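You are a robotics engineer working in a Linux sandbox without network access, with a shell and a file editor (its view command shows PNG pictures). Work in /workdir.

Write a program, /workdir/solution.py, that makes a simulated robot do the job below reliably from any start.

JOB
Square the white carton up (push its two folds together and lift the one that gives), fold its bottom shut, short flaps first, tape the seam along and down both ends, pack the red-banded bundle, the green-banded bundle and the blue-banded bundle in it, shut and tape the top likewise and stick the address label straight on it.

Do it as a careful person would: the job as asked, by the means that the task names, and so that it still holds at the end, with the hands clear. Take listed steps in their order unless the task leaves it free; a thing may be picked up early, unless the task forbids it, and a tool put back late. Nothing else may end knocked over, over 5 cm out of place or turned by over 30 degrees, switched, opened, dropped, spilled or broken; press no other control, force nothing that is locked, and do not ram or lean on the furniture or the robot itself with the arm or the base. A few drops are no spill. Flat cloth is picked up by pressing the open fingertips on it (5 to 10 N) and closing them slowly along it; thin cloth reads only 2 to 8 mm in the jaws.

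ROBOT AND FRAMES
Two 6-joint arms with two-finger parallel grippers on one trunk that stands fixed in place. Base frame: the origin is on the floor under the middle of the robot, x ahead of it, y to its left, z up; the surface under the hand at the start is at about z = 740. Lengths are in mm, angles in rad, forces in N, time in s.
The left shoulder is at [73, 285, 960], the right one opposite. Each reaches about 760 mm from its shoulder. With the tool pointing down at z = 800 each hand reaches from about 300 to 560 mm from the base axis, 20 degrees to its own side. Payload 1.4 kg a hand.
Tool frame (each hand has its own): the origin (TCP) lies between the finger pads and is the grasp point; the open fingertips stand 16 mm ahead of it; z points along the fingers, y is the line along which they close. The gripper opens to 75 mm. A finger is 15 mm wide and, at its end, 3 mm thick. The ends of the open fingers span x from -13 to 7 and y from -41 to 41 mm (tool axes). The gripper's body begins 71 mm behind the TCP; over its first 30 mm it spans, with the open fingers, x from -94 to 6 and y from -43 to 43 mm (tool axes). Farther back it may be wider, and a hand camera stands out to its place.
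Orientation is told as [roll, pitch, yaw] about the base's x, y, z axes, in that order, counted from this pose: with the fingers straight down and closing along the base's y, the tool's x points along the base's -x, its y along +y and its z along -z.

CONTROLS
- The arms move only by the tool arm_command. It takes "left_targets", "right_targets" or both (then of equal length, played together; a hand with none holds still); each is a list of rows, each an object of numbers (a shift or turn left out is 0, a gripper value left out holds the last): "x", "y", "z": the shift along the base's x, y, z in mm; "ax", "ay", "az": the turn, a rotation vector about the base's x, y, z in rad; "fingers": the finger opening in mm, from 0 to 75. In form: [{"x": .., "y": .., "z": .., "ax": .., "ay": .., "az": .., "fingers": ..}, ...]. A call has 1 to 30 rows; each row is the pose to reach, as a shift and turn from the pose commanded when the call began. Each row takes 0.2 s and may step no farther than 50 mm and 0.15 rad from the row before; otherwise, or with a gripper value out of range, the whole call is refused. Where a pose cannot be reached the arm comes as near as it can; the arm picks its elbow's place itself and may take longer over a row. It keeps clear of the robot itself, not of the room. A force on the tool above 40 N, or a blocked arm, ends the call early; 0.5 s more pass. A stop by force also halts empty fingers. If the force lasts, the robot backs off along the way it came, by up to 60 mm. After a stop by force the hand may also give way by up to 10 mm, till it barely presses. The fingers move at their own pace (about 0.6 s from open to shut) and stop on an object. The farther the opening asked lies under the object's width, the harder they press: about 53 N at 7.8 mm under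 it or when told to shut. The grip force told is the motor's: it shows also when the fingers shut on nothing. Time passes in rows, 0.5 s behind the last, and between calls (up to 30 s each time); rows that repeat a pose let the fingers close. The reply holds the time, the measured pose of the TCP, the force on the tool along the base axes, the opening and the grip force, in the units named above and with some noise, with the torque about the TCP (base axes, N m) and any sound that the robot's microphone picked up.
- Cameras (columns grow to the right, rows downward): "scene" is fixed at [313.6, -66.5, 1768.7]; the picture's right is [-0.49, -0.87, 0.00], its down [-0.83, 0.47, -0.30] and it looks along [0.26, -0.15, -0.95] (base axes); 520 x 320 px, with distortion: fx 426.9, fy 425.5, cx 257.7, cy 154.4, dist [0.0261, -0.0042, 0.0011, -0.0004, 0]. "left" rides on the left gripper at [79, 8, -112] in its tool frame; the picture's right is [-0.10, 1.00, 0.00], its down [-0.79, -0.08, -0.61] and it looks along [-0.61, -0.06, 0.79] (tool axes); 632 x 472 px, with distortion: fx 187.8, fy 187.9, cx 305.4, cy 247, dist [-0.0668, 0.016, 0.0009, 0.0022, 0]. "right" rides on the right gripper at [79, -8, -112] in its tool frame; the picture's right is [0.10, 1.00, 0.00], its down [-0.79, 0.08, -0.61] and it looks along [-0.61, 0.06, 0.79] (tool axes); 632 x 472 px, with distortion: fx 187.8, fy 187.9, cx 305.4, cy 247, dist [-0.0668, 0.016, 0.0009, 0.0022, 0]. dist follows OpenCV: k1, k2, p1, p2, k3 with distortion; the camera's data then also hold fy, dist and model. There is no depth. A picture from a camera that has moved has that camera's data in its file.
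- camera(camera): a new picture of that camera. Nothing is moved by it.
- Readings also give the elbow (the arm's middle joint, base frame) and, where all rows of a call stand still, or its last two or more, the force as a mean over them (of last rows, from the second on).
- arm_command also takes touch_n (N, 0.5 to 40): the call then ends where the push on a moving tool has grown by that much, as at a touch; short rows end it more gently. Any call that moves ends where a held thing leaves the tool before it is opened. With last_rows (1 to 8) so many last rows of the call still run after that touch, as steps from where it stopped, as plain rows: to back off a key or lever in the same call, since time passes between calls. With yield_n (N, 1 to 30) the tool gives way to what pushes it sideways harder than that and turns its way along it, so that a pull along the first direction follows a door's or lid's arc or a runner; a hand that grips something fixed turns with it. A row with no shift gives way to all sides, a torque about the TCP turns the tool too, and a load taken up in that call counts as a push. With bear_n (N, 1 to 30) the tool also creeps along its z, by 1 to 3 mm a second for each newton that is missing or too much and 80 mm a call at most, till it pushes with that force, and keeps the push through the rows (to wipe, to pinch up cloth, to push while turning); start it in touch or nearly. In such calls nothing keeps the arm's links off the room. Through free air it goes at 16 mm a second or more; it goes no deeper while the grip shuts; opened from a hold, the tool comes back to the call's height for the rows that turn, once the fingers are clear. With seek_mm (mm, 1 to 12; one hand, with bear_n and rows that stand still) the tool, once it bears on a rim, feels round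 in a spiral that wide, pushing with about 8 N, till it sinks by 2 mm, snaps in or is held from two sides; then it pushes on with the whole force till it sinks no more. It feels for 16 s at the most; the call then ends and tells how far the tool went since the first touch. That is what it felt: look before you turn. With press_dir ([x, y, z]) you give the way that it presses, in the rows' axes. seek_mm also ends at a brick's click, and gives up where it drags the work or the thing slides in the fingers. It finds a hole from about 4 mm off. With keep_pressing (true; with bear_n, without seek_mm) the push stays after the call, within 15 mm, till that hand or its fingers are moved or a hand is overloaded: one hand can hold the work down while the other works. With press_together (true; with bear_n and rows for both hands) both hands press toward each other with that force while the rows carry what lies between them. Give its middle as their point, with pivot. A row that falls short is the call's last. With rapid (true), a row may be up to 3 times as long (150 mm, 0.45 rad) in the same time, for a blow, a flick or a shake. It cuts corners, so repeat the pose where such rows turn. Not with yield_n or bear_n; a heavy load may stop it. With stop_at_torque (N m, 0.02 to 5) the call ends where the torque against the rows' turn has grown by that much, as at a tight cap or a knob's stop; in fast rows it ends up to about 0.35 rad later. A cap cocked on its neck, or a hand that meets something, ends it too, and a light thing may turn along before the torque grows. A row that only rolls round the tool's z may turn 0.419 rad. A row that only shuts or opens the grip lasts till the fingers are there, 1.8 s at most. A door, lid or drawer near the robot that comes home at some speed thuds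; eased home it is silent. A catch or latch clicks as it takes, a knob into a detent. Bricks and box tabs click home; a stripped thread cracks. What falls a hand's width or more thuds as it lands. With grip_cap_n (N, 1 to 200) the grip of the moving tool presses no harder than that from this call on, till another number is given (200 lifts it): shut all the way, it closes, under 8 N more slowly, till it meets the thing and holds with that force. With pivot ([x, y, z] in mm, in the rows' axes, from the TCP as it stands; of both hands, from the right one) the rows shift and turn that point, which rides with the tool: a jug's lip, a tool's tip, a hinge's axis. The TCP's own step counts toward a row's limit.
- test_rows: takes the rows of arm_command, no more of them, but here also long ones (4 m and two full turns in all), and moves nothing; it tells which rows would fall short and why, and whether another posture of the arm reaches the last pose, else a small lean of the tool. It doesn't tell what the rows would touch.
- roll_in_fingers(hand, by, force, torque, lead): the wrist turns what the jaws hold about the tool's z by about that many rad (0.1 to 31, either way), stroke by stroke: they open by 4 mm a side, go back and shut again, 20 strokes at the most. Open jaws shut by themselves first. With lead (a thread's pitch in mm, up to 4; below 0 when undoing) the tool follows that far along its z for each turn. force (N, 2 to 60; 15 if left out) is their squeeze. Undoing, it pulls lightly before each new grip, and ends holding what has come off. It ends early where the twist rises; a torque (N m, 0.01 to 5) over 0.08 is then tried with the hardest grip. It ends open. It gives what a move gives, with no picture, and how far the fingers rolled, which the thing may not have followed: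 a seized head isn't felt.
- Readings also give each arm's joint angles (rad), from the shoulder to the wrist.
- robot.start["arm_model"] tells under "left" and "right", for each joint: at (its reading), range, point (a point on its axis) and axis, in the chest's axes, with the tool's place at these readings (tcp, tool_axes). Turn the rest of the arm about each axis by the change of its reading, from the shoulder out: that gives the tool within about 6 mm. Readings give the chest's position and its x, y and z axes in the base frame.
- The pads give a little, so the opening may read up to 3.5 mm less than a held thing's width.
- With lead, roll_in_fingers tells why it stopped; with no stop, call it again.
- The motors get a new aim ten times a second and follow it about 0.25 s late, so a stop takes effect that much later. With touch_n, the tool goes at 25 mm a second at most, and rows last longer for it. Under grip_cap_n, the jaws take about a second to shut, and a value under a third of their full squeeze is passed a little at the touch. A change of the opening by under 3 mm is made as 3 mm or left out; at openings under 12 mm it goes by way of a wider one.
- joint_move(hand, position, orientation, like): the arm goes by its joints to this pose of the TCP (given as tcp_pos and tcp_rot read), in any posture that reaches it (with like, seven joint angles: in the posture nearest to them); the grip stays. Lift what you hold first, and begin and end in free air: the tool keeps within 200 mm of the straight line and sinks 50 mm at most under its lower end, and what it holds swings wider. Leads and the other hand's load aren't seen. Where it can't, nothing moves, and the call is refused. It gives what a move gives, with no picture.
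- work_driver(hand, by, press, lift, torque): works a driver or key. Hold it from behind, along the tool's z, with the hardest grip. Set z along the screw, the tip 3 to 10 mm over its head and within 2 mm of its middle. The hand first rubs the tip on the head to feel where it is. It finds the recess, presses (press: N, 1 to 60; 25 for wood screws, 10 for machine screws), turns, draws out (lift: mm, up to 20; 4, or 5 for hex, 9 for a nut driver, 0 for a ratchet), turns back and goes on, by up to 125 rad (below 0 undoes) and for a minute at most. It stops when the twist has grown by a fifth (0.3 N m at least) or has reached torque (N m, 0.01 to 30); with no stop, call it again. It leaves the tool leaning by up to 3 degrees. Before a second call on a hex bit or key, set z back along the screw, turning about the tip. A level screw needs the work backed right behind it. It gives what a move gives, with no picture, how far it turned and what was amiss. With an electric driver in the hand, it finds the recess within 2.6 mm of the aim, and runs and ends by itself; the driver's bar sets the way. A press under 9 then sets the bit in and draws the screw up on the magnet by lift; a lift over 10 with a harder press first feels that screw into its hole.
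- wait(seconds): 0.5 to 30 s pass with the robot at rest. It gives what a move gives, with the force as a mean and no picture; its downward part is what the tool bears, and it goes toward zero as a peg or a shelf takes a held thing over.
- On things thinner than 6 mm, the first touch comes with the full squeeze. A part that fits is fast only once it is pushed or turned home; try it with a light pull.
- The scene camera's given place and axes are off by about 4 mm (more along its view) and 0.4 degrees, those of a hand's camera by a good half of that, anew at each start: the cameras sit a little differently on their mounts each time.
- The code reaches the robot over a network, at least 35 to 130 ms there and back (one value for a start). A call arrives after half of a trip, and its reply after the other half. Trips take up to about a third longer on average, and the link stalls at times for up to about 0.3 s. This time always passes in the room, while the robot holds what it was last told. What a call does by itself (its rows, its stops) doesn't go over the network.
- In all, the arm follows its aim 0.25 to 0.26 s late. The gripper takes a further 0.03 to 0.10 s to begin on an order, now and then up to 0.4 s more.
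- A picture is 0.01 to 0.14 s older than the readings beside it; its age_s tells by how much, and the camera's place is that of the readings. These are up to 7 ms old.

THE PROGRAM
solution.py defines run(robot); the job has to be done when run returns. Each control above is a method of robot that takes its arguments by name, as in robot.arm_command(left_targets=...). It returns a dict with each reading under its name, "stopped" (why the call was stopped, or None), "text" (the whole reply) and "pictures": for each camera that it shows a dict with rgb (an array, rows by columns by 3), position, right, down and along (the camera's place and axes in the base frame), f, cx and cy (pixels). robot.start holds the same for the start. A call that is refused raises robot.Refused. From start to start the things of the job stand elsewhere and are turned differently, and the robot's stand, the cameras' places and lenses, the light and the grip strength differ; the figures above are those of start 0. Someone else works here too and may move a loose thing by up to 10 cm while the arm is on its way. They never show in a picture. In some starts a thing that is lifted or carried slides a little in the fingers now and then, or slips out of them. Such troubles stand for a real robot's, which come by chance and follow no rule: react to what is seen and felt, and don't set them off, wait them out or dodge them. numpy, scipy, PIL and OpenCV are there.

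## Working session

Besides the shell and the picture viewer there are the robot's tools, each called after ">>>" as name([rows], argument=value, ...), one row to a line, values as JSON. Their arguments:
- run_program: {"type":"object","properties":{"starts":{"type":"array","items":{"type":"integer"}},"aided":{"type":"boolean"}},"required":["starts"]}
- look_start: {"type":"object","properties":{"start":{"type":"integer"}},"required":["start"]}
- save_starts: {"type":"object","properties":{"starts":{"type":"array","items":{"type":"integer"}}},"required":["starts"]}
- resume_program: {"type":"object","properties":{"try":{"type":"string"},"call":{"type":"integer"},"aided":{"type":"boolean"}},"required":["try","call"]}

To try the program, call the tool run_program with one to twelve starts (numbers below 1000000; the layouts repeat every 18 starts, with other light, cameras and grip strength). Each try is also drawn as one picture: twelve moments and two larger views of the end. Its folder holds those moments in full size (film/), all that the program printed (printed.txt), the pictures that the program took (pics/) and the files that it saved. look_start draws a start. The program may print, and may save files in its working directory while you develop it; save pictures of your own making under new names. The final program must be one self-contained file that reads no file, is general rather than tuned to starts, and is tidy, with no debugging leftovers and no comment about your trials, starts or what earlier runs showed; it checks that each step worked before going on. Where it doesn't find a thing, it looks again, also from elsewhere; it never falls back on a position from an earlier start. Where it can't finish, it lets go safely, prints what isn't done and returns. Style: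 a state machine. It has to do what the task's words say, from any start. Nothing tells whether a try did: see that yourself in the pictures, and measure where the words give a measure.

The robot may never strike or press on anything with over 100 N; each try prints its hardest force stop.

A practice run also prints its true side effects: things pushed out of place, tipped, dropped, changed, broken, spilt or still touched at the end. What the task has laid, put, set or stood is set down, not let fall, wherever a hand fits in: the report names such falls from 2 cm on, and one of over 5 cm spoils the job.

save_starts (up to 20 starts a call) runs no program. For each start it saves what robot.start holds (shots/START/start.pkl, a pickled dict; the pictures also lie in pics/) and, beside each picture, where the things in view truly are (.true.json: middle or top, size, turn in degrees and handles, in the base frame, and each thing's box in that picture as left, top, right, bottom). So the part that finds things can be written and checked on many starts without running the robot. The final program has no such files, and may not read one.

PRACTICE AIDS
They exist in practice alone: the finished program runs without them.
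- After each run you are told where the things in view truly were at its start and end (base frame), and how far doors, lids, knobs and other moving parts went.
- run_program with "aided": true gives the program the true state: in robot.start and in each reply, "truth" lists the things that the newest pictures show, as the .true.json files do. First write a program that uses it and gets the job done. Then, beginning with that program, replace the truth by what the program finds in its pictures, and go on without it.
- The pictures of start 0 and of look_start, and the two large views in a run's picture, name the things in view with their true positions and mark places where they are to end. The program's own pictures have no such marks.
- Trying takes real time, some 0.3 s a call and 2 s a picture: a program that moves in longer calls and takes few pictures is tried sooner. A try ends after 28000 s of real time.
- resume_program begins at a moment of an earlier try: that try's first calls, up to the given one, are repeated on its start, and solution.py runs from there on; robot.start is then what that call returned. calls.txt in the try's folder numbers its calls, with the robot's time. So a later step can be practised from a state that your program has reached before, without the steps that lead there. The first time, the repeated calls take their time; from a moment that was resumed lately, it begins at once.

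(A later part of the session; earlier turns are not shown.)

```bash
cd /workdir && wc -l src/*.py && cat src/a_core.py src/b_body.py
```

```text
   349 src/a_core.py
   322 src/b_body.py
   286 src/c_see.py
   157 src/d_carton.py
   157 src/dbg.py
    16 src/e1.py
     7 src/e2.py
    19 src/e3.py
    11 src/e4.py
    23 src/e5.py
    74 src/e_things.py
   116 src/f_job.py
   119 src/g_survey.py
   240 src/h_bundles.py
   146 src/i_open.py
   197 src/j_stand.py
   142 src/k_shut.py
   189 src/l_gun.py
   175 src/l_tape.py
   110 src/m_flip.py
    63 src/n_pack.py
   229 src/o_label.py
    88 src/w_run.py
  3235 total
import math
from collections import Counter
from contextlib import suppress
from functools import lru_cache
from itertools import product

import cv2
import numpy as np
from scipy.ndimage import map_coordinates, uniform_filter
from scipy.spatial.transform import Rotation

X, Y, Z = np.eye(3)
TABLE = 740.0
DEG = math.pi / 180


class Failed(Exception):
    """A step could not be done."""


# ---------------------------------------------------------------- geometry

def norm(v):
    return np.linalg.norm(v, axis=-1)


def unit(v):
    v = np.asarray(v, float)
    return v / norm(v)[..., None]


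def turn(v):
    """Rotation matrix of a rotation vector (or of an array of them)."""
    return Rotation.from_rotvec(np.asarray(v, float)).as_matrix()


def turn_of(R):
    return Rotation.from_matrix(R).as_rotvec()


def about(axis, angle):
    """Rotation matrices about one unit axis."""
    K = np.array([[0, -axis[2], axis[1]], [axis[2], 0, -axis[0]], [-axis[1], axis[0], 0]], float)
    angle = np.asarray(angle, float)[..., None, None]
    return np.eye(3) + np.sin(angle) * K + (1 - np.cos(angle)) * (K @ K)


def wrap(angle):
    return (angle + math.pi) % (2 * math.pi) - math.pi


def axes(z, x=None, y=None):
    """Rotation matrix with this z axis and, as nearly as can be, this x or y axis."""
    z = unit(z)
    if x is None:
        x = np.cross(y, z)
    x = unit(x - z * np.dot(x, z))
    return np.column_stack([x, np.cross(z, x), z])


class Pose:
    """A rigid placement; p and R may carry leading array dimensions."""

    def __init__(self, p=(0, 0, 0), R=np.eye(3)):
        self.p, self.R = np.array(p, float), np.array(R, float)
        if self.p.shape != self.R.shape[:-1]:
            self.p = self.p + np.zeros(self.R.shape[:-1])
            self.R = self.R + np.zeros(self.p.shape + (3,))

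    def __matmul__(self, other):
        return Pose(self.p + (self.R @ other.p[..., None])[..., 0], self.R @ other.R)

    def __add__(self, shift):
        return Pose(self.p + shift, self.R)

    def __getitem__(self, index):
        return Pose(self.p[index], self.R[index])

    def inverse(self):
        back = np.swapaxes(self.R, -1, -2)
        return Pose(-(back @ self.p[..., None])[..., 0], back)

    def at(self, points):
        """Points of this frame in the outer frame."""
        points = np.asarray(points, float)
        if points.ndim == 1:
            return self.R @ points + self.p
        return points @ np.swapaxes(self.R, -1, -2) + self.p[..., None, :]

    def local(self, points):
        return (np.asarray(points, float) - self.p) @ self.R

    def nudged(self, change):
        """Shifted by change[:3] and turned by change[3:] (degrees), both in its own axes."""
        return self @ Pose(change[:3], turn(np.asarray(change[3:6]) * DEG))

    def toward(self, other, part):
        return Pose(self.p + part * (other.p - self.p), turn(part * turn_of(other.R @ self.R.T)) @ self.R)

    def gap(self, other):
        return norm(other.p - self.p), norm(turn_of(other.R @ self.R.T))


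def stack(poses):
    return Pose([pose.p for pose in poses], [pose.R for pose in poses])


def join(*arrays):
    return Pose(np.concatenate([poses.p for poses in arrays]), np.concatenate([poses.R for poses in arrays]))


def placed(spot, R, point):
    """The pose in orientation R (or an array of them) that puts a point of its own on a spot."""
    return Pose(spot - R @ np.asarray(point, float), R)


def grid(*values):
    """Every combination of the values, one to a row."""
    return np.stack(np.meshgrid(*values, indexing='ij'), -1).reshape(-1, len(values)).astype(float)


def span(reach, step):
    """Values about a step apart, from -reach to reach."""
    return np.linspace(-reach, reach, 2 * round(reach / step) + 1)


def slid(pose, change):
    """A pose shifted along the base's x and y and turned about the upright (degrees); or an array of such."""
    change = np.asarray(change, float)
    return Pose(pose.p + change[..., :3] * [1, 1, 0], about(Z, change[..., 2] * DEG) @ pose.R)


def flat_pose(x, y, yaw, z=TABLE):
    return Pose([x, y, z], about(Z, yaw))


def yaw_of(pose):
    return math.atan2(pose.R[1, 0], pose.R[0, 0])


class Block:
    """An oriented box that the arms keep clear of."""

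    def __init__(self, pose, size):
        self.pose, self.half = pose, np.asarray(size, float) / 2

    def distance(self, points):
        d = np.abs(self.pose.local(points)) - self.half
        return norm(np.maximum(d, 0)) + np.minimum(d.max(-1), 0)

    def hides(self, eye, points):
        """Which of the points lie behind the block, seen from the eye."""
        origin, way = self.pose.local(eye), (points - eye) @ self.pose.R + 1e-9
        a, b = (-self.half - origin) / way, (self.half - origin) / way
        enter, leave = np.minimum(a, b).max(-1), np.maximum(a, b).min(-1)
        return (enter < leave) & (leave > 0) & (enter < 1 - 5 / norm(way))


def block(pose, low, high):
    low, high = np.array(low, float), np.array(high, float)
    return Block(pose @ Pose((low + high) / 2), high - low)


def solve(residual, x, prior, scale, rounds=5):
    """Robust least squares; prior holds each unknown's spread about zero. Gives them and their doubt."""
    x, prior = np.array(x, float), np.asarray(prior, float)
    for k in range(rounds):
        r = residual(x)
        if k % 3 == 0:
            J = np.array([(residual(x + 0.01 * e) - r) / 0.01 for e in np.eye(len(x))]).T
        width = scale * max(1.0, 2.0 ** (rounds - 3 - k))
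        weight = 1 / (width ** 2 + r ** 2)
        H = J.T @ (J * weight[:, None]) + np.diag(prior ** -2.0)
        x -= np.linalg.solve(H, J.T @ (weight * r) + x / prior ** 2)
    return x, np.sqrt(np.diag(np.linalg.inv(H)))


# ---------------------------------------------------------------- arm model

LOW = np.array([-2.583, -1.536, 0.035, -1.536, 0.035, -2.059])
HIGH = np.array([3.019, 2.059, 3.054, 1.536, 3.107, 2.059])
STIFFNESS = np.array([80, 80, 80, 10, 10, 10.0])               # N m per rad, of the joint servos
FLEX = np.array([0.08, 0.08, 0.03, 0.35, 0.35, 0.35]) * DEG    # rad per N m, unseen by the encoders
PLAY = np.array([0, 0, 0, 0.13, 0.13, 0]) * DEG
UPPER_ARM, FOREARM, ELBOW_BEND = 264.0, math.hypot(245, 60), math.atan2(60, 245)
WRIST_TO_TOOL = np.array([44.0, 0, 166.3])
LINK_RADII = (42, 42, 52, 48, 44, 40, 40, 42, 42, 33, 34)       # balls in the upper arm, the forearm and the wrist
LINKS = len(LINK_RADII)
TIP = np.array([0, 0, 16.0])
READ_UPRIGHT = np.diag([-1.0, 1.0, -1.0])
TILTS = turn(sorted((tilt for tilt in grid(*[span(18, 3) * DEG] * 3) if norm(tilt) < 20 * DEG), key=norm))


def hand_balls(opening):
    """The gripper and its camera as balls (x, y, z, radius) in the tool frame."""
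    balls = []
    for side in (1, -1):
        for z, xs, r in ((14, (-6, 4), 2), (5, (-13, -4, 4), 3), (-7, (-22, -9, 3), 4.5), (-21, (-32, -15, 1), 7),
                         (-37, (-46, -24, -2), 10), (-58, (-80, -55, -30, -5), 14)):
            balls += [(x, side * (opening / 2 + r), z, r) for x in xs]
        balls += [(x, side * 26, -86, 19) for x in (-77, -44, -11)]
    balls += [(x, 0, -86, 19) for x in (-77, -11)] + [(-44, 0, z, 35) for z in (-120, -155, -190)]
    balls += [(10, 0, -125, 14), (40, 0, -125, 14), (82, -9, -120, 24), (82, 9, -120, 24)]
    return np.array(balls, float)


class Arm:
    """One arm: its kinematics, what was last read from it, and how far these readings are off."""

    def __init__(self, name):
        self.name, self.side = name, 1 if name == 'left' else -1
        self.base = np.array([60.0, 300.0 * self.side, 960.0])
        self.tool_axes = np.array([[1.0, 0, 0], [0, 0, -self.side], [0, self.side, 0]])
        self.errors = np.zeros(15)      # joint zeros (deg), base shift (mm), camera mount (mm, deg)
        self.fingers = 75.0
        self.hold()
        self.trim = np.zeros(6)
        self.q = self.angles = self.read = self.sent = self.aim = self.force = self.opening = self.mount = None

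    def hold(self, grip=None, balls=(), weight=0.0):
        """Notes what the hand holds: the tool's pose in its frame, balls that fill it, and its weight."""
        self.load, self.held = np.reshape(balls, (-1, 4)).astype(float), 0.0 if grip is None else self.opening
        self.grasp, self.weight = grip, (0.0, TIP)
        if grip is not None:
            self.load[:, :3] = grip.local(self.load[:, :3])
            self.weight = (weight, grip.local(0 * X))

    def chain(self, q):
        """Tool pose, joint places and joint axes for joint angles (or an array of them)."""
        q = np.asarray(q, float)
        R0 = about(Z, -self.side * q[..., 0])
        R1, R2, R3 = (R0 @ about(Y, q[..., 1:k].sum(-1)) for k in (2, 3, 4))
        R4 = R3 @ about(-self.side * X, q[..., 4])
        R = R4 @ about(Y, q[..., 5]) @ self.tool_axes
        shoulder = self.base + 20 * R0[..., 0]
        elbow = shoulder + UPPER_ARM * R1[..., 2]
        wrist = elbow + R2 @ np.array([-60.0, 0, 245])
        cross = wrist + 74 * R3[..., 2]
        places = np.stack([shoulder - 20 * R0[..., 0], shoulder, elbow, wrist, cross, cross], -2)
        ways = np.stack([-self.side * R0[..., 2], R0[..., 1], R0[..., 1], R0[..., 1],
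                         -self.side * R3[..., 0], R4[..., 1]], -2)
        return Pose(cross + R @ WRIST_TO_TOOL, R), places, ways

    def tool(self, q):
        return self.chain(q)[0]

    @staticmethod
    def outreach(q):
        """How far the wrist's crossing lies in front of the arm's first axis; 0 for an elbow near straight."""
        upper, fore = q[..., 1], q[..., 1] + q[..., 2] - ELBOW_BEND
        out = 20 + UPPER_ARM * np.sin(upper) + FOREARM * np.sin(fore) + 74 * np.sin(q[..., 1:4].sum(-1))
        return out * (fore - upper > 0.2)

    def joints(self, pose):
        """Joint angles for a tool pose (or an array of them), and their least room to a limit."""
        d = pose.p - pose.R @ WRIST_TO_TOOL - self.base
        heading = np.arctan2(d[..., 1], d[..., 0])
        R = about(Z, -heading) @ pose.R
        q4 = np.arccos(np.clip(-self.side * R[..., 1, 2], -1, 1))
        pitch = np.arctan2(R[..., 0, 2], R[..., 2, 2])
        roll = about(-self.side * X, -q4) @ about(Y, -pitch) @ R @ self.tool_axes.T
        out = np.hypot(d[..., 0], d[..., 1]) - 20 - 74 * np.sin(pitch)
        up = d[..., 2] - 74 * np.cos(pitch)
        c = (out ** 2 + up ** 2 - UPPER_ARM ** 2 - FOREARM ** 2) / (2 * UPPER_ARM * FOREARM)
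        bend = np.arccos(np.clip(c, -1, 1))
        q1 = np.arctan2(out, up) - np.arctan2(FOREARM * np.sin(bend), UPPER_ARM + FOREARM * np.cos(bend))
        q2 = bend + ELBOW_BEND
        q = np.stack([-self.side * heading, q1, q2, wrap(pitch - q1 - q2), q4,
                      np.arctan2(roll[..., 0, 2], roll[..., 0, 0])], -1)
        room = np.minimum(np.minimum(q - LOW, HIGH - q).min(-1), 0.7 * (bend - 0.29) - 3 * np.maximum(c - 1, 0))
        return q, room

    def torques(self, q, force, point):
        """Joint torques (N m) that a force at a point of the tool gives."""
        tool, places, ways = self.chain(q)
        levers = tool.at(point)[..., None, :] - places
        return (ways * np.cross(levers, np.asarray(force)[..., None, :])).sum(-1) / 1000

    def reckoned(self, q, torque):
        """The force on the tool that the robot reckons from these joint torques."""
        tool, places, ways = self.chain(q)
        return np.linalg.lstsq(np.hstack([np.cross(ways, tool.p - places) / 1000, ways]), torque, rcond=None)[0][:3]

    def give(self, q, torque):
        """How far the command has to lie off the tool for these torques."""
        return norm(self.tool(q + torque / STIFFNESS).p - self.tool(q).p)

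    def sag(self, q, outside=0.0):
        """How far the links bend beyond the encoders, under their weight and outside torques."""
        tool, places, ways = self.chain(q)
        masses = ((1.24, (places[1] + places[2]) / 2), (0.85, (places[2] + places[3]) / 2),
                  (0.46, 0.3 * places[3] + 0.7 * places[4]), (0.35, tool.at([-44, 0, -160])),
                  (0.6, tool.at([-35, 0, -90])))
        torque = np.zeros(6) + outside
        for k, (mass, centre) in enumerate(masses):
            torque[:k + 2] += (ways * np.cross(centre - places, -9.81e-3 * mass * Z)).sum(-1)[:k + 2]
        return FLEX * torque + PLAY * np.tanh(torque / 0.05)

    def order(self, q, torque=0.0):
        """The joint command that holds the arm at q, carries its load and exerts these torques."""
        torque = torque + self.torques(q, self.weight[0] * Z, self.weight[1])
        return q - self.sag(q, -torque) + torque / STIFFNESS + self.trim

    def row(self, pose, fingers):
        """A row of arm_command that leads to a pose."""
        values = np.r_[pose.p - self.sent.p, turn_of(pose.R @ self.sent.R.T)]
        row = dict(zip(('x', 'y', 'z', 'ax', 'ay', 'az'), map(float, values)))
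        if fingers is not None:
            row['fingers'] = self.fingers = float(fingers)
        return row

    def bent(self):
        """The joints as read, with the bending that the present load gives."""
        strain = self.q - self.joints(self.sent)[0]
        strain -= np.clip(strain, -0.7 * DEG, 0.7 * DEG)
        return self.q + self.sag(self.q, strain * STIFFNESS)

    def true_pose(self, bent=None, errors=None):
        bent = self.bent() if bent is None else bent
        errors = self.errors if errors is None else errors
        return self.tool(bent + errors[:6] * DEG) + errors[6:9]

    def reach(self, pose):
        """The readings at which the tool truly stands at this pose, and their room to the limits."""
        q, room = self.joints(pose + -self.errors[6:9])
        q = q - self.errors[:6] * DEG
        return q, np.minimum(room, np.minimum(q - LOW, HIGH - q).min(-1))

    def attainable(self, pose, point=TIP):
        """A pose, tilted about a point of the tool as little as it takes to be within reach."""
        if self.reach(pose)[1] > -0.015:
            return pose
        poses = placed(pose.at(point), TILTS @ pose.R, point)
        fit = self.reach(poses)[1] > 0
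        if not fit.any():
            raise Failed(f'the {self.name} arm cannot reach {np.round(pose.p)}')
        return poses[fit.argmax()]

    def balls(self, q, opening=None, load=None, as_read=False):
        """Centres and radii of balls that fill the arm and its load, for readings q."""
        errors = self.errors * (not as_read)
        tool, places, ways = self.chain(np.asarray(q) + errors[:6] * DEG)
< truncated lines 368-431 >
... = Arm('left'), Arm('right')
        self.arms = (self.left, self.right)
        self.things = {}
        self.random = np.random.default_rng(1)
        self.note(robot.start)
        for arm in self.arms:
            arm.fingers, arm.sent = min(arm.opening, 75.0), arm.read
            arm.aim = Step(arm.true_pose())

    def other(self, arm):
        return self.right if arm is self.left else self.left

    def note(self, reply):
        for arm in self.arms:
            if arm.name + '_tcp_pos' in reply:
                R = Rotation.from_euler('xyz', reply[arm.name + '_tcp_rot']).as_matrix() @ READ_UPRIGHT
                arm.read = Pose(reply[arm.name + '_tcp_pos'], R)
                arm.q = arm.joints(arm.read)[0]
                arm.force = np.array(reply[arm.name + '_contact_force'], float)
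                arm.opening, arm.angles = reply[arm.name + '_opening'], reply[arm.name + '_joint angles']
        return reply

    def rebase(self, arm):
        """Commands an arm to stay where it is, so that its command is known again after a stop."""
        arm.sent, arm.trim = arm.read, np.zeros(6)
        arm.aim = Step(arm.true_pose())
        pose = arm.tool(np.clip(arm.order(arm.reach(arm.aim.pose)[0]), LOW + 0.01, HIGH - 0.01))
        with suppress(self.robot.Refused):
            angles = Rotation.from_matrix(pose.R @ READ_UPRIGHT).as_euler('xyz')
            reply = self.note(self.robot.joint_move(hand=arm.name, position=pose.p.tolist(), orientation=angles.tolist(),
                                                    like=list(arm.angles)))
            arm.sent = arm.read if reply['stopped'] else pose

    def command(self, arm, step):
        """The joint command that brings about a step."""
        q = arm.reach(step.pose)[0]
        torque = np.zeros(6) if step.push is None else arm.torques(q, step.push, step.point)
        behind = 0 if arm.aim.push is None else np.clip(-lag(arm) @ unit(arm.aim.push + 1e-9), 0, 15)
        return arm.order(q, torque / max(arm.give(q, torque) / (MOST_GIVE - behind), 1))

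    def play(self, paths, **options):
        """Sends rows of (joint command, opening), 30 to a call. Gives the reason of a stop, or None."""
        rows = {arm: [(arm.sent, None)] for arm in paths}
        for k in range(max(map(len, paths.values()))):
            aims = {arm: path[min(k, len(path) - 1)] for arm, path in paths.items()}
            legs = {arm: (rows[arm][-1][0], arm.tool(np.clip(q, LOW, HIGH))) for arm, (q, _) in aims.items()}
            count = max(1, math.ceil(max(np.max(np.divide(a.gap(b), (49, 0.147))) for a, b in legs.values())))
            for arm, (a, b) in legs.items():
                rows[arm] += [(a.toward(b, (n + 1) / count), aims[arm][1]) for n in range(count)]
        for first in range(1, len(rows[arm]), 30):
            targets = {arm.name + '_targets': [arm.row(*aim) for aim in own[first:first + 30]] for arm, own in rows.items()}
            reply = self.note(self.robot.arm_command(**targets, **options))
            for arm, own in rows.items():
                arm.sent = own[first:first + 30][-1][0]
            stopped = reply['stopped'] or next((key for key in reply if 'out of reach' in key), None)
            emptied = [arm for arm in paths if arm.opening < 0.7 * arm.held]
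            for arm in emptied:
                arm.hold()
            for arm in self.arms if reply['stopped'] else paths if stopped else ():
                self.rebase(arm)
            if emptied:
                raise Failed(f'something has slipped from the {emptied[0].name} hand')
            if stopped:
                return stopped
        return None

    def follow(self, steps, speed=120.0, **options):
        """Takes one or both tools along straight lines through their steps, in time with each other."""
        steps = {arm: [Step(arm.attainable(step.pose, step.point), step.push, step.fingers, step.point) for step in own]
                 for arm, own in steps.items()}
        paths = {arm: [] for arm in steps}
        before = {arm: (arm.aim.pose, arm.joints(arm.sent)[0]) for arm in steps}
        for k in range(max(map(len, steps.values()))):
            legs, count = {}, 1
            for arm, own in steps.items():
                step = own[min(k, len(own) - 1)]
                (start, q0), q1 = before[arm], self.command(arm, step)
                legs[arm] = (start, step, q0 - arm.reach(start)[0], q1 - arm.reach(step.pose)[0])
                for mm, rad in (start.gap(step.pose), arm.tool(q0).gap(arm.tool(q1))):
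                    count = max(count, math.ceil(max(mm, 200 * rad) / min(0.2 * speed, 40)),
                                math.ceil(rad / 0.12))
                strain = norm(arm.tool(q1).p - step.pose.p) - norm(arm.tool(q0).p - start.p)
                count = max(count, math.ceil(strain / 6))
                before[arm] = (step.pose, q1)
            for arm, (start, step, extra0, extra1) in legs.items():
                for part in np.arange(1, count + 1) / count:
                    q = arm.reach(start.toward(step.pose, part))[0]
                    paths[arm].append((q + extra0 + part * (extra1 - extra0), step.fingers))
        for arm, own in steps.items():
            arm.aim = own[-1]
        stopped = self.play(paths, **options)
        if stopped and 'touch_n' not in options:
            raise Failed('a move was cut short: ' + stopped)
        return stopped

    def move(self, arm, pose, fingers=None, push=None, point=TIP, speed=120.0, **options):
        return self.follow({arm: [Step(pose, push, fingers, point)]}, speed, **options)

    def shift(self, arm, by, **options):
        return self.move(arm, arm.aim.pose + by, **options)

    def grip(self, arm, fingers, **options):
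        """Opens or shuts the fingers where they are, and gives the opening reached."""
        if fingers > 0:
            arm.hold()
        self.play({arm: [(arm.joints(arm.sent)[0], fingers)] * 2}, **options)
        return arm.opening

    def settle(self, arm, within=0.8, tries=3):
        """Works off what joint friction leaves between the aim and the tool, in free air."""
        for _ in range(tries):
            now = arm.true_pose()
            change = arm.reach(arm.aim.pose)[0] - arm.reach(now)[0]
            part = min(1.0, (28 - norm(arm.force)) / (norm(arm.reckoned(arm.q, STIFFNESS * change)) + 1))
            if norm(now.at(TIP) - arm.aim.pose.at(TIP)) < within or part < 0.1:
                break
            arm.trim = np.clip(arm.trim + part * change, -0.04, 0.04)
            self.follow({arm: [arm.aim]})

    # ------------------------------------------------------------ finding a way

    @staticmethod
    def body_room(arm, q, opening=None, load=None):
        """The least distance of the arm at readings q from the trunk and from its own upper links."""
        centres, radii = arm.balls(q, opening, load, as_read=True)
        least = (SHELF.distance(centres[..., 3:, :]) - radii[3:] + 7 * (radii[3:] < 8)).min(-1)
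        for part in (MAST, *FEET):
            least = np.minimum(least, (part.distance(centres[..., 6:, :]) - radii[6:]).min(-1) - 4)
        own = norm(centres[..., LINKS:, None, :] - centres[..., None, :5, :]) - radii[LINKS:, None] - (70, 70, 52, 28, 24)
        shoulder = norm(centres[..., LINKS:, :] - arm.base) - radii[LINKS:] - 75
        return np.minimum(least, np.minimum(own.min((-1, -2)), shoulder.min(-1)))

    def clearance(self, arm, q, opening=None, load=None, ignore=(), other_q=None, touching=False):
        """The least distance of the arm at readings q from the table, the things and the robot."""
        centres, radii = arm.balls(q, opening, load)
        if touching:
            radii[LINKS:LINKS + len(NEAR_TIP)] -= NEAR_TIP
        least = np.minimum((centres[..., 2] - radii).min(-1) - TABLE, self.body_room(arm, q, opening, load))
        for name, thing in self.things.items():
            if not name.startswith(tuple(ignore)):
                least = np.minimum(least, (thing.distance(centres) - radii).min(-1))
        if 'arm' not in ignore:
            other = self.other(arm)
            places = [other.q, other.joints(other.sent)[0]] if other_q is None else other_q
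            least = np.minimum(least, apart((centres, radii), other.balls(places)))
        return least

    def rate(self, arm, poses, push=None, point=TIP, **options):
        """Scores an array of poses by their room to the joint limits and to things; below 0 is unfit."""
        q, room = arm.reach(poses)
        score = np.minimum(room / 0.15, 1)
        fit = room > 0
        if fit.any():
            parts = np.array_split(q[fit], fit.sum() // 300 + 1)
            free = np.concatenate([self.clearance(arm, part, **options) for part in parts])
            if push is not None:
                sent = q[fit] + arm.torques(q[fit], np.broadcast_to(push, poses.p.shape)[fit], point) / STIFFNESS
                free = np.minimum(free, self.body_room(arm, sent, options.get('opening')))
            score[fit] = np.minimum(score[fit], free / 20)
        return score

    @staticmethod
    def sequence(scores, turns=TURNS, stiff=0.5):
        """The numbers of the orientations, one for each array of scores, that score best and differ least."""
        fit = [np.flatnonzero(score > max(score.max() - 0.6, -0.5)) for score in scores]
        if not all(map(len, fit)):
            raise Failed('no posture fits')
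        cost, came = (1 - scores[0][fit[0]]) ** 2, []
        for score, before, now in zip(scores[1:], fit, fit[1:]):
            apart = (3 - turns[now].reshape(-1, 9) @ turns[before].reshape(-1, 9).T)    # about the angle squared
            total = cost + stiff * apart * (1 + 4 * apart)
            came.append(total.argmin(1))
            cost = total.min(1) + (1 - score[now]) ** 2
        path = [int(cost.argmin())]
        for back in came[::-1]:
            path.append(back[path[-1]])
        chosen = [among[k] for among, k in zip(fit, path[::-1])]
        return chosen, min(score[k] for score, k in zip(scores, chosen))

    def way(self, arm, goal, margin, ignore, barred):
        """Corners of a free path in joint space from the arm's aim to the goal, shunning barred postures."""
        start = arm.reach(arm.aim.pose)[0]
        ends = np.array([start, goal])
        at_ends = np.minimum(self.clearance(arm, ends, ignore=ignore) - 1, margin)
        lever = np.array([550, 550, 420, 260, 190, 120])
        least_out = min(arm.outreach(ends).min() - 20, 110)

        def free(a, b):
            q = np.linspace(a, b, int(np.abs(b - a) @ lever / 14) + 2)
            away = norm((q[:, None] - ends) * lever)
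            need = np.minimum(margin, (at_ends + 0.12 * away).min(-1))
            if any((norm((q - one) * lever) < np.minimum(away.min(-1), 110)).any() for one in barred):
                return False
            return (arm.outreach(q) >= least_out).all() and all(
                (self.clearance(arm, q[k::4], ignore=ignore) >= need[k::4]).all() for k in range(min(4, len(q))))

        if free(start, goal):
            return [start, goal]
        trees = [[(start, None)], [(goal, None)]]
        for tree, end in zip(trees, ends):
            tool = arm.tool(end)
            for retreat in (Z, -tool.R[:, 2], unit(Z - tool.R[:, 2] + 1e-6)):
                parent = 0
                for q, room in zip(*arm.joints(stack([tool + far * retreat for far in (40, 80, 130)]))):
                    if room < 0 or not free(tree[parent][0], q):
                        break
                    tree.append((q, parent))
                    parent = len(tree) - 1
        for k in range(1500):
            spread = 0.25 + k / 500
            target = np.clip(start + self.random.random() * (goal - start) + self.random.normal(0, spread, 6),
                             LOW + 0.05, HIGH - 0.05)
            target[0] = np.clip(target[0], ends[:, 0].min() - 0.5, ends[:, 0].max() + 0.5)
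            joined = []
            for tree in (trees if k % 2 else trees[::-1]):
                near = int(norm((np.array([node[0] for node in tree]) - target) * lever).argmin())
                if not joined:
                    target = tree[near][0] + (target - tree[near][0]) * min(
                        1.0, self.random.uniform(40, 200) / norm((target - tree[near][0]) * lever))
                if not free(tree[near][0], target):
                    break
                tree.append((target, near))
                joined.append(tree)
            if len(joined) == 2:
                halves = []
                for tree in trees:
                    index, half = len(tree) - 1, []
                    while index is not None:
                        half.append(tree[index][0])
                        index = tree[index][1]
                    halves.append(half)
                path = halves[0][::-1] + halves[1][1:]
                for _ in range(40):
                    i, j = sorted(self.random.integers(0, len(path) - 1, 2))
                    a, b = (path[n] + self.random.random() * (path[n + 1] - path[n]) for n in (i, j))
                    if i < j and free(a, b):
                        path[i + 1:j + 1] = [a, b]
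                return path
        raise Failed(f'no free way for the {arm.name} arm')

    def travel(self, arm, pose, fingers=None, margin=18.0, ignore=(), pace=1.0):
        """Goes to a pose through free air, around whatever is known to be in the way."""
        pose, barred = arm.attainable(pose), []
        goal = arm.reach(pose)[0]
        for _ in range(3):
            corners = self.way(arm, goal, margin + 12 * len(barred), ignore, barred)
            dense = np.vstack([np.linspace(a, b, int(np.abs(b - a).max() / 0.004) + 2)
                               for a, b in zip(corners, corners[1:])])
            if not self.run_along(arm, dense, fingers, pace):
                arm.aim = Step(pose)
                return
            barred.append(arm.q)
            reached = int(norm(dense - arm.q).argmin())
            self.run_along(arm, dense[max(reached - 45, 0):reached + 1][::-1], None, pace)
        raise Failed(f'the {arm.name} arm is stopped on its way')

    def run_along(self, arm, dense, fingers, pace):
        """Plays a densely given path in joint space, easing in and out."""
        tools = arm.tool(np.vstack([dense[:1], dense]))
        angles = norm(turn_of(tools.R[1:] @ np.swapaxes(tools.R[:-1], -1, -2)))
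        rows = np.cumsum(np.maximum(norm(np.diff(tools.p, axis=0)) / ROW_MM, angles / ROW_RAD)) / pace
        marks = np.linspace(0, rows[-1], math.ceil(rows[-1]) + 1)
        marks = np.r_[marks[min(1, len(marks) - 1)] / 2, marks[1:-1], max(rows[-1] - 0.2, 0), rows[-1]]
        arm.trim, arm.aim = np.zeros(6), Step(arm.true_pose(dense[-1]))
        path = [dense[min(np.searchsorted(rows, mark), len(dense) - 1)] for mark in np.sort(marks)]
        return self.play({arm: [(arm.order(q), fingers) for q in path]})
```

```bash
cd /workdir && cat src/i_open.py src/f_job.py
```

```text
# ---------------------------------------------------------------- squaring the carton up

FINGER_EDGE = np.array([7.0, 0, 16])
FLAT_RIM = np.vstack([grid(span(185, 37), (-127, 127), [6]), grid((-185, 185), span(127, 42), [6])])
FLAT_GRIPS = stack([placed(spot, about(Z, roll * DEG) @ R, TIP) for spot in grid((0, -50, 50), (0, -50, 50), [11])
                    for roll in (0, 90, 180, 270) for R in pitched([0, -20, 20])])
STOP_LEANS = (0, 0.1, 0.2, 0.3)
OPENED = Pose([-66, 0, 77], about(X, -math.pi / 2))     # the squared carton, in the flat one's frame


def fold_stop(lean, opened=0):
    """The shut left fingers against the left fold, in the flat carton's frame, with the walls opened by degrees."""
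    return placed([-187.6, 0, 1.3 + 7 * lean], about(Y, -0.2 * opened * DEG) @ axes([0.466, lean, -1], y=-X), TIP)


def fold_lifter(opened=2):
    """The open right fingers under the right fold, which swings up on an arc."""
    spot = [35.1 + 150 * math.cos(opened * DEG), 0, 3.2 + 150 * math.sin(opened * DEG)]
    return placed(spot, axes([-0.675, 0, -1], x=-X), FINGER_EDGE)


def squeeze_scores(job, flats):
    """Scores an array of poses of the flat carton for being squared up there, for each lean of the left hand."""
    options = dict(touching=True, ignore=('arm', 'carton'))
    right = np.min([job.rate(job.right, flats @ fold_lifter(angle) + 12 * Z, -force * flats.R[:, :, 0], opening=64,
                             **options) for angle, force in ((2, 18), (50, 4), (95, 0), (143, 0))], 0)
    left = [np.min([job.rate(job.left, flats @ (fold_stop(lean, angle) + (-back, 0, 12)), opening=0, **options)
                    for angle, back in ((0, 0), (95, 10))], 0) - lean for lean in STOP_LEANS]
    lying = job.table_room(flats.at(grid((-185, -75, 35), (-130, 130), (40, 100))), ('carton', 'wall'), overhang=110)
    return np.minimum(left, np.minimum(right, lying / 30))


def find_flat_again(job, arm=None, reach=130):
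    """Looks for the flat carton, from where a hand stands or else from above."""
    shot = job.shot(arm) if arm else job.look_from(job.right, job.flat.at(FLAT_RIM), (260, 400), 0.75)
    pose, part = locate([shot], FLAT, job.flat, reach, reach / 3, 10 if reach > 50 else 4)
    if part < 0.5 and not arm:
        pose, part = locate(overview(job), FLAT, job.flat, 200, 60, 14)
    if part < 0.4:
        raise Failed('the flat carton is not to be seen')
    job.note_flat(pose)
    return pose


def opening_scores(job, flats):
    """Scores an array of poses of the flat carton for being squared up there and, less strictly, stood up."""
    score = np.minimum(squeeze_scores(job, flats).max(0), job.table_room(flats.at(FLAT_RIM), ('carton',), 110) / 25)
    grips = pinches(Carton(Pose()), BOTTOM)
    grips = grips[(grips.p[:, 0] < -100) & (np.abs(grips.p[:, 1]) < 15) & (grips.R[:, 1, 2] > 0.6) & (grips.R[:, 2, 0] > 0)]
    poses = (flats[score > 0] @ OPENED)[:, None] @ grips
    ease = np.minimum(*(job.rate(job.right, poses @ Pose(-back * Z), opening=24, touching=True, ignore=('arm', 'carton'))
                        for back in (0, 40)))
    score[score > 0] *= 0.45 + np.clip(ease.max(1), 0, 0.55)
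    return score


def plan_drag(job, goal):
    """The score of drawing the flat carton to a goal, and the tool's way; it turns only as it slides some way."""
    flat, options = job.flat, []
    swing = wrap(yaw_of(goal) - yaw_of(flat)) / DEG
    goal = slid(goal, (0, 0, 0.1 * swing + np.clip(swing, -3, 3)))
    detour = min(math.sqrt(max((3 * swing) ** 2 - flat.gap(goal)[0] ** 2, 0)) / 2, 70)
    for way in about(Z, np.arange(0, 360, 45 if detour else 360) * DEG) @ X:
        corners = stack([flat, flat.toward(goal, 0.5) + detour * way, goal])
        swept = stack([corners[k].toward(corners[k + 1], part) for k in (0, 1) for part in (0, 0.5, 1)])
        grips = job.rate(job.right, swept[:, None] @ FLAT_GRIPS + 12 * Z, touching=True, ignore=('carton',)).min(0)
        room = job.table_room(swept[1:].at(FLAT_RIM), ('carton',), 150).min() + 10
        grip = (grips - norm(FLAT_GRIPS.p[:, :2]) / 150 - 2 * FLAT_GRIPS.R[:, 2, 2]).argmax()
        options.append((min(grips[grip], room / 25) - 0.3 * abs(way @ unit(goal.p - flat.p + 1e-6)) * (detour > 0),
                        corners @ FLAT_GRIPS[grip]))
    return max(options, key=lambda option: option[0])


def choose_drag(job):
    """The flat carton's goal and the tool's way there; None if it lies well enough."""
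    xs, ys, yaws = range(290, 471, 12), range(-340, -111, 12), range(-116, -79, 4)
    goals = slid(Pose(TABLE * Z), grid(xs, ys, yaws))
    exact = np.clip(opening_scores(job, goals), -0.1, 1)
    score = uniform_filter(exact.reshape(len(xs), len(ys), -1), 3, mode='constant').ravel()
    now = opening_scores(job, stack([job.flat]))[0]
    job.trace('flat', job.flat.p, round(yaw_of(job.flat) / DEG), round(now, 2), round(score.max(), 2))
    if now > (0.75 - 0.04 * job.visits[place_flat]) * exact[score.argmax()] > 0:
        return None
    for number in np.argsort(norm(goals.p - job.flat.p) / 1000 - score / max(score.max(), 0.05))[:30]:
        ease, way = plan_drag(job, goals[number])
        if ease > 0.1:
            return goals[number], way
    if now < 0.1:
        raise Failed('there is no room to square the carton up')
    return None


def place_flat(job):
    """Draws the flat carton to where both hands can get at its folds."""
    job.rest(job.left)
    find_flat_again(job)
    plan = choose_drag(job)
    if not plan:
        return square_up
    job.travel(job.right, plan[1][0] + 30 * Z, 75)
    drag(job, job.right, list(plan[1]), 9)
    job.note_flat(plan[0])
    return place_flat


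def square_up(job):
    """Pushes the folds together, lifts the right one, and bends the walls on past square so that they stay."""
    left, right, flat = job.left, job.right, job.flat
    lean = STOP_LEANS[squeeze_scores(job, stack([flat])).argmax()]
    job.travel(right, flat @ (fold_lifter() + (12, 0, 25)), 64)
    job.travel(left, flat @ (fold_stop(lean) + (-8, 0, 20)), 0)
    for arm in job.arms:
        job.settle(arm, 2)
    frames = {arm: find_flat_again(job, arm, 20) for arm in job.arms}
    along = flat.R[:, 0]
    stop, lifter = frames[left] @ fold_stop(lean), frames[right] @ fold_lifter()
    job.follow({left: [Step(stop + (-4 * along - 3 * Z))], right: [Step(lifter + (4 * along - 3 * Z))]}, 40)
    for force, down, up in ((0, 3, 0), (3, 3, 0), (6, 3, 0), (12, 3, 0), (18, 3, 0), (18, 0, 4), (18, 0, 12), (18, 0, 24)):
        job.follow({left: [Step(stop, force * along - 3 * Z)],
                    right: [Step(lifter + up * Z, -force * along - down * Z, point=FINGER_EDGE)]}, 30)
        job.trace(force, up)
        if abs(norm(left.true_pose().p - right.true_pose().p) - norm(stop.p - lifter.p)) > 20:
            raise Failed('a hand has slipped off its fold')
        if 0 < force < 18:
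            stop, lifter = Pose(left.true_pose().p, stop.R), Pose(right.true_pose().p, lifter.R)
    frames = {left: stop @ fold_stop(lean).inverse(), right: lifter @ fold_lifter().inverse()}

    def lifting(angle, force, down):
        way = flat.R @ unit([220 + 150 * math.cos(angle * DEG), 0, 150 * math.sin(angle * DEG)])
        return {left: [Step(frames[left] @ fold_stop(lean, angle), force * way * [1, 1, 0] - 3 * Z)],
                right: [Step(frames[right] @ fold_lifter(angle), -force * way - down * Z, point=FINGER_EDGE)]}

    for stage in ((25, 10, 0), (35, 6, 0), (50, 4, 0), (70, 4, 0), (90, 3, 2), (95, 1, 5)):
        job.follow(lifting(*stage), 40)
        job.trace(*stage)
    job.forget('carton')
    job.note_carton(Carton(flat @ OPENED, 5 * DEG))
    job.move(left, left.true_pose() + -18 * along + 18 * Z)
    job.rest(left)
    for angle, down in ((110, 3), (125, 2), (143, 2), (143, 2), (125, 1), (108, 1), (97, 0)):
        job.follow({right: lifting(angle, 0, down)[right]}, 50)
        job.trace(angle, down)
    job.shift(right, 35 * Z + 20 * along, speed=50)
    return stand_up


# ---------------------------------------------------------------- the robot at its job

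class Job(Body):
    """The robot, with what it knows of the things of its job."""

    def __init__(self, robot):
        super().__init__(robot)
        self.table = self.flat = self.carton = self.gun = self.gun_home = None
        self.label = self.label_hold = self.label_place = self.taken = None
        self.bundles, self.packed, self.seams, self.visits = {}, [], 0, Counter()

    def note_bundle(self, colour, pose):
        self.bundles[colour], self.things['bundle ' + colour] = pose, bundle_block(pose)

    def note_gun(self, pose):
        self.gun = pose
        self.things |= gun_blocks(pose)

    def note_label(self, pose):
        self.label = pose
        self.things |= {'label sheet': block(pose, (-38, -57, -2), (38, 57, 2)),
                        'feeder head': block(pose, (-28, -25, -40), (28, 85, 0)),
                        'feeder foot': block(pose, (-60, -25, -75), (60, 85, -40))}

    def note_flat(self, pose):
        self.forget('carton')
        self.flat, self.carton, self.things['carton'] = pose, None, block(pose, (-185, -127, 0), (185, 127, 12))

    def note_carton(self, carton):
        self.carton = carton
        self.things |= carton.blocks()

    def forget(self, name):
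        self.things = {other: thing for other, thing in self.things.items() if not other.startswith(name)}

    def take(self, arm, name, grip, balls, weight):
        """Notes that a thing is no longer where it lay, but in a hand."""
        self.forget(name)
        self.taken = name
        arm.hold(grip, balls, weight)

    def table_room(self, points, ignore, overhang=10):
        """How far sets of points keep from the things on the table and, less strictly, from its edges."""
        least = np.minimum((self.table.local(points)[..., :2] + [0, overhang]).min(-1), SHELF.distance(points))
        for name, thing in self.things.items():
            if not name.startswith(ignore):
                least = np.minimum(least, thing.distance(points))
        return least.min(-1)

    def rest(self, arm):
        """Draws an arm back over its own base."""
        pose = arm.tool([0.25 if arm is self.left else -0.55, -0.25, 1.45, 1.35, math.pi / 2, 0])
        if max(np.multiply(arm.aim.pose.gap(pose), (1, 100))) > 25:
            self.travel(arm, pose)

    def make_way(self, arm, postures):
        """Draws an arm back, clear of some postures that the other is about to take."""
        q = grid(np.arange(-0.9, 0.31, 0.15), (-0.25, -0.5), (1.45, 1.75), [1.35], [math.pi / 2], [0])
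        room = np.minimum(self.clearance(arm, q, other_q=postures), 45)
        self.travel(arm, arm.tool(q[(room - 5 * norm(q - arm.q)).argmax()]))

    def shot(self, arm):
        picture = self.note(self.robot.camera(camera=arm.name))['pictures'][arm.name]
        arm.mount = mount_of(arm, picture)
        return Shot(self, arm, picture)

    def see_hold(self, arm, outline, hold, balls, doubt):
        """Sees how a thing lies in the hand."""
        arm.hold(hold, weight=arm.weight[0])
        seen = locate_held(self.shot(arm), outline, hold, doubt)
        arm.hold(seen, balls, arm.weight[0])
        self.trace('hold', seen.p, turn_of(seen.R @ hold.R.T) / DEG)
        return seen

    def in_view(self, arm, poses, points):
        """The part of some points that a hand's camera would see, for an array of tool poses."""
        cameras = poses @ arm.mount
        eyes = cameras.p[:, None]
        rays, length = unit(points - eyes), norm(points - eyes)
        local = rays @ cameras.R
        seen = (np.abs(local[..., :2]) < [1.45, 1.15] * local[..., 2:]).all(-1)
        for one in self.arms:
            centres, radii = one.balls(one.reach(poses)[0] if one is arm else one.q)
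            apart = norm(centres - eyes)[:, None]
            behind = rays @ np.swapaxes(centres - eyes, -1, -2) > np.sqrt(np.abs(apart ** 2 - (radii + 6) ** 2))
            seen &= ~(behind & (apart > radii + 26) & (apart < length[..., None] + radii)).any(-1)
        for thing in (SHELF, *self.things.values()):
            seen &= ~thing.hides(eyes, points)
        return seen.mean(-1)

    def viewpoints(self, arm, points, distances, slant=0.55, side=Z, count=6000):
        """Free tool poses that look at some points from a range of distances and from one side, up to a cosine.

        Gives them with their fitness and the part of the points in view.
        """
        turns = Rotation.from_quat(self.random.normal(size=(count, 4))).as_matrix()
        sights = (turns @ unit([-0.15, 0, 1] + self.random.normal(0, (0.1, 0.25, 0), (count, 3)))[..., None])[..., 0]
        eyes = points.mean(0) - self.random.uniform(*distances, (count, 1)) * sights
        poses = Pose(eyes - turns @ arm.mount.p, turns)
        poses = poses[(-sights @ side > slant) & (arm.reach(poses)[1] > 0.1)]
        fitness = self.rate(arm, poses)
        if not (fitness > 0.6).any():
            raise Failed(f'the {arm.name} arm finds no place to look from')
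        return poses[fitness > 0.6], fitness[fitness > 0.6], self.in_view(arm, poses[fitness > 0.6], points)

    def look_from(self, arm, points, distances=(200, 330), slant=0.6, afresh=False, side=Z):
        """Takes a picture of some points from a good place, near to where the arm is or (afresh) unlike it."""
        poses, fitness, part = self.viewpoints(arm, points, distances, slant, side)
        effort = np.abs(arm.reach(poses)[0] - arm.q).max(-1)
        self.travel(arm, poses[(part + 0.3 * fitness - (-0.1 if afresh else 0.12) * effort).argmax()])
        return self.shot(arm)

    def nearer_arm(self, point):
        return self.left if point[1] > 0 else self.right
```

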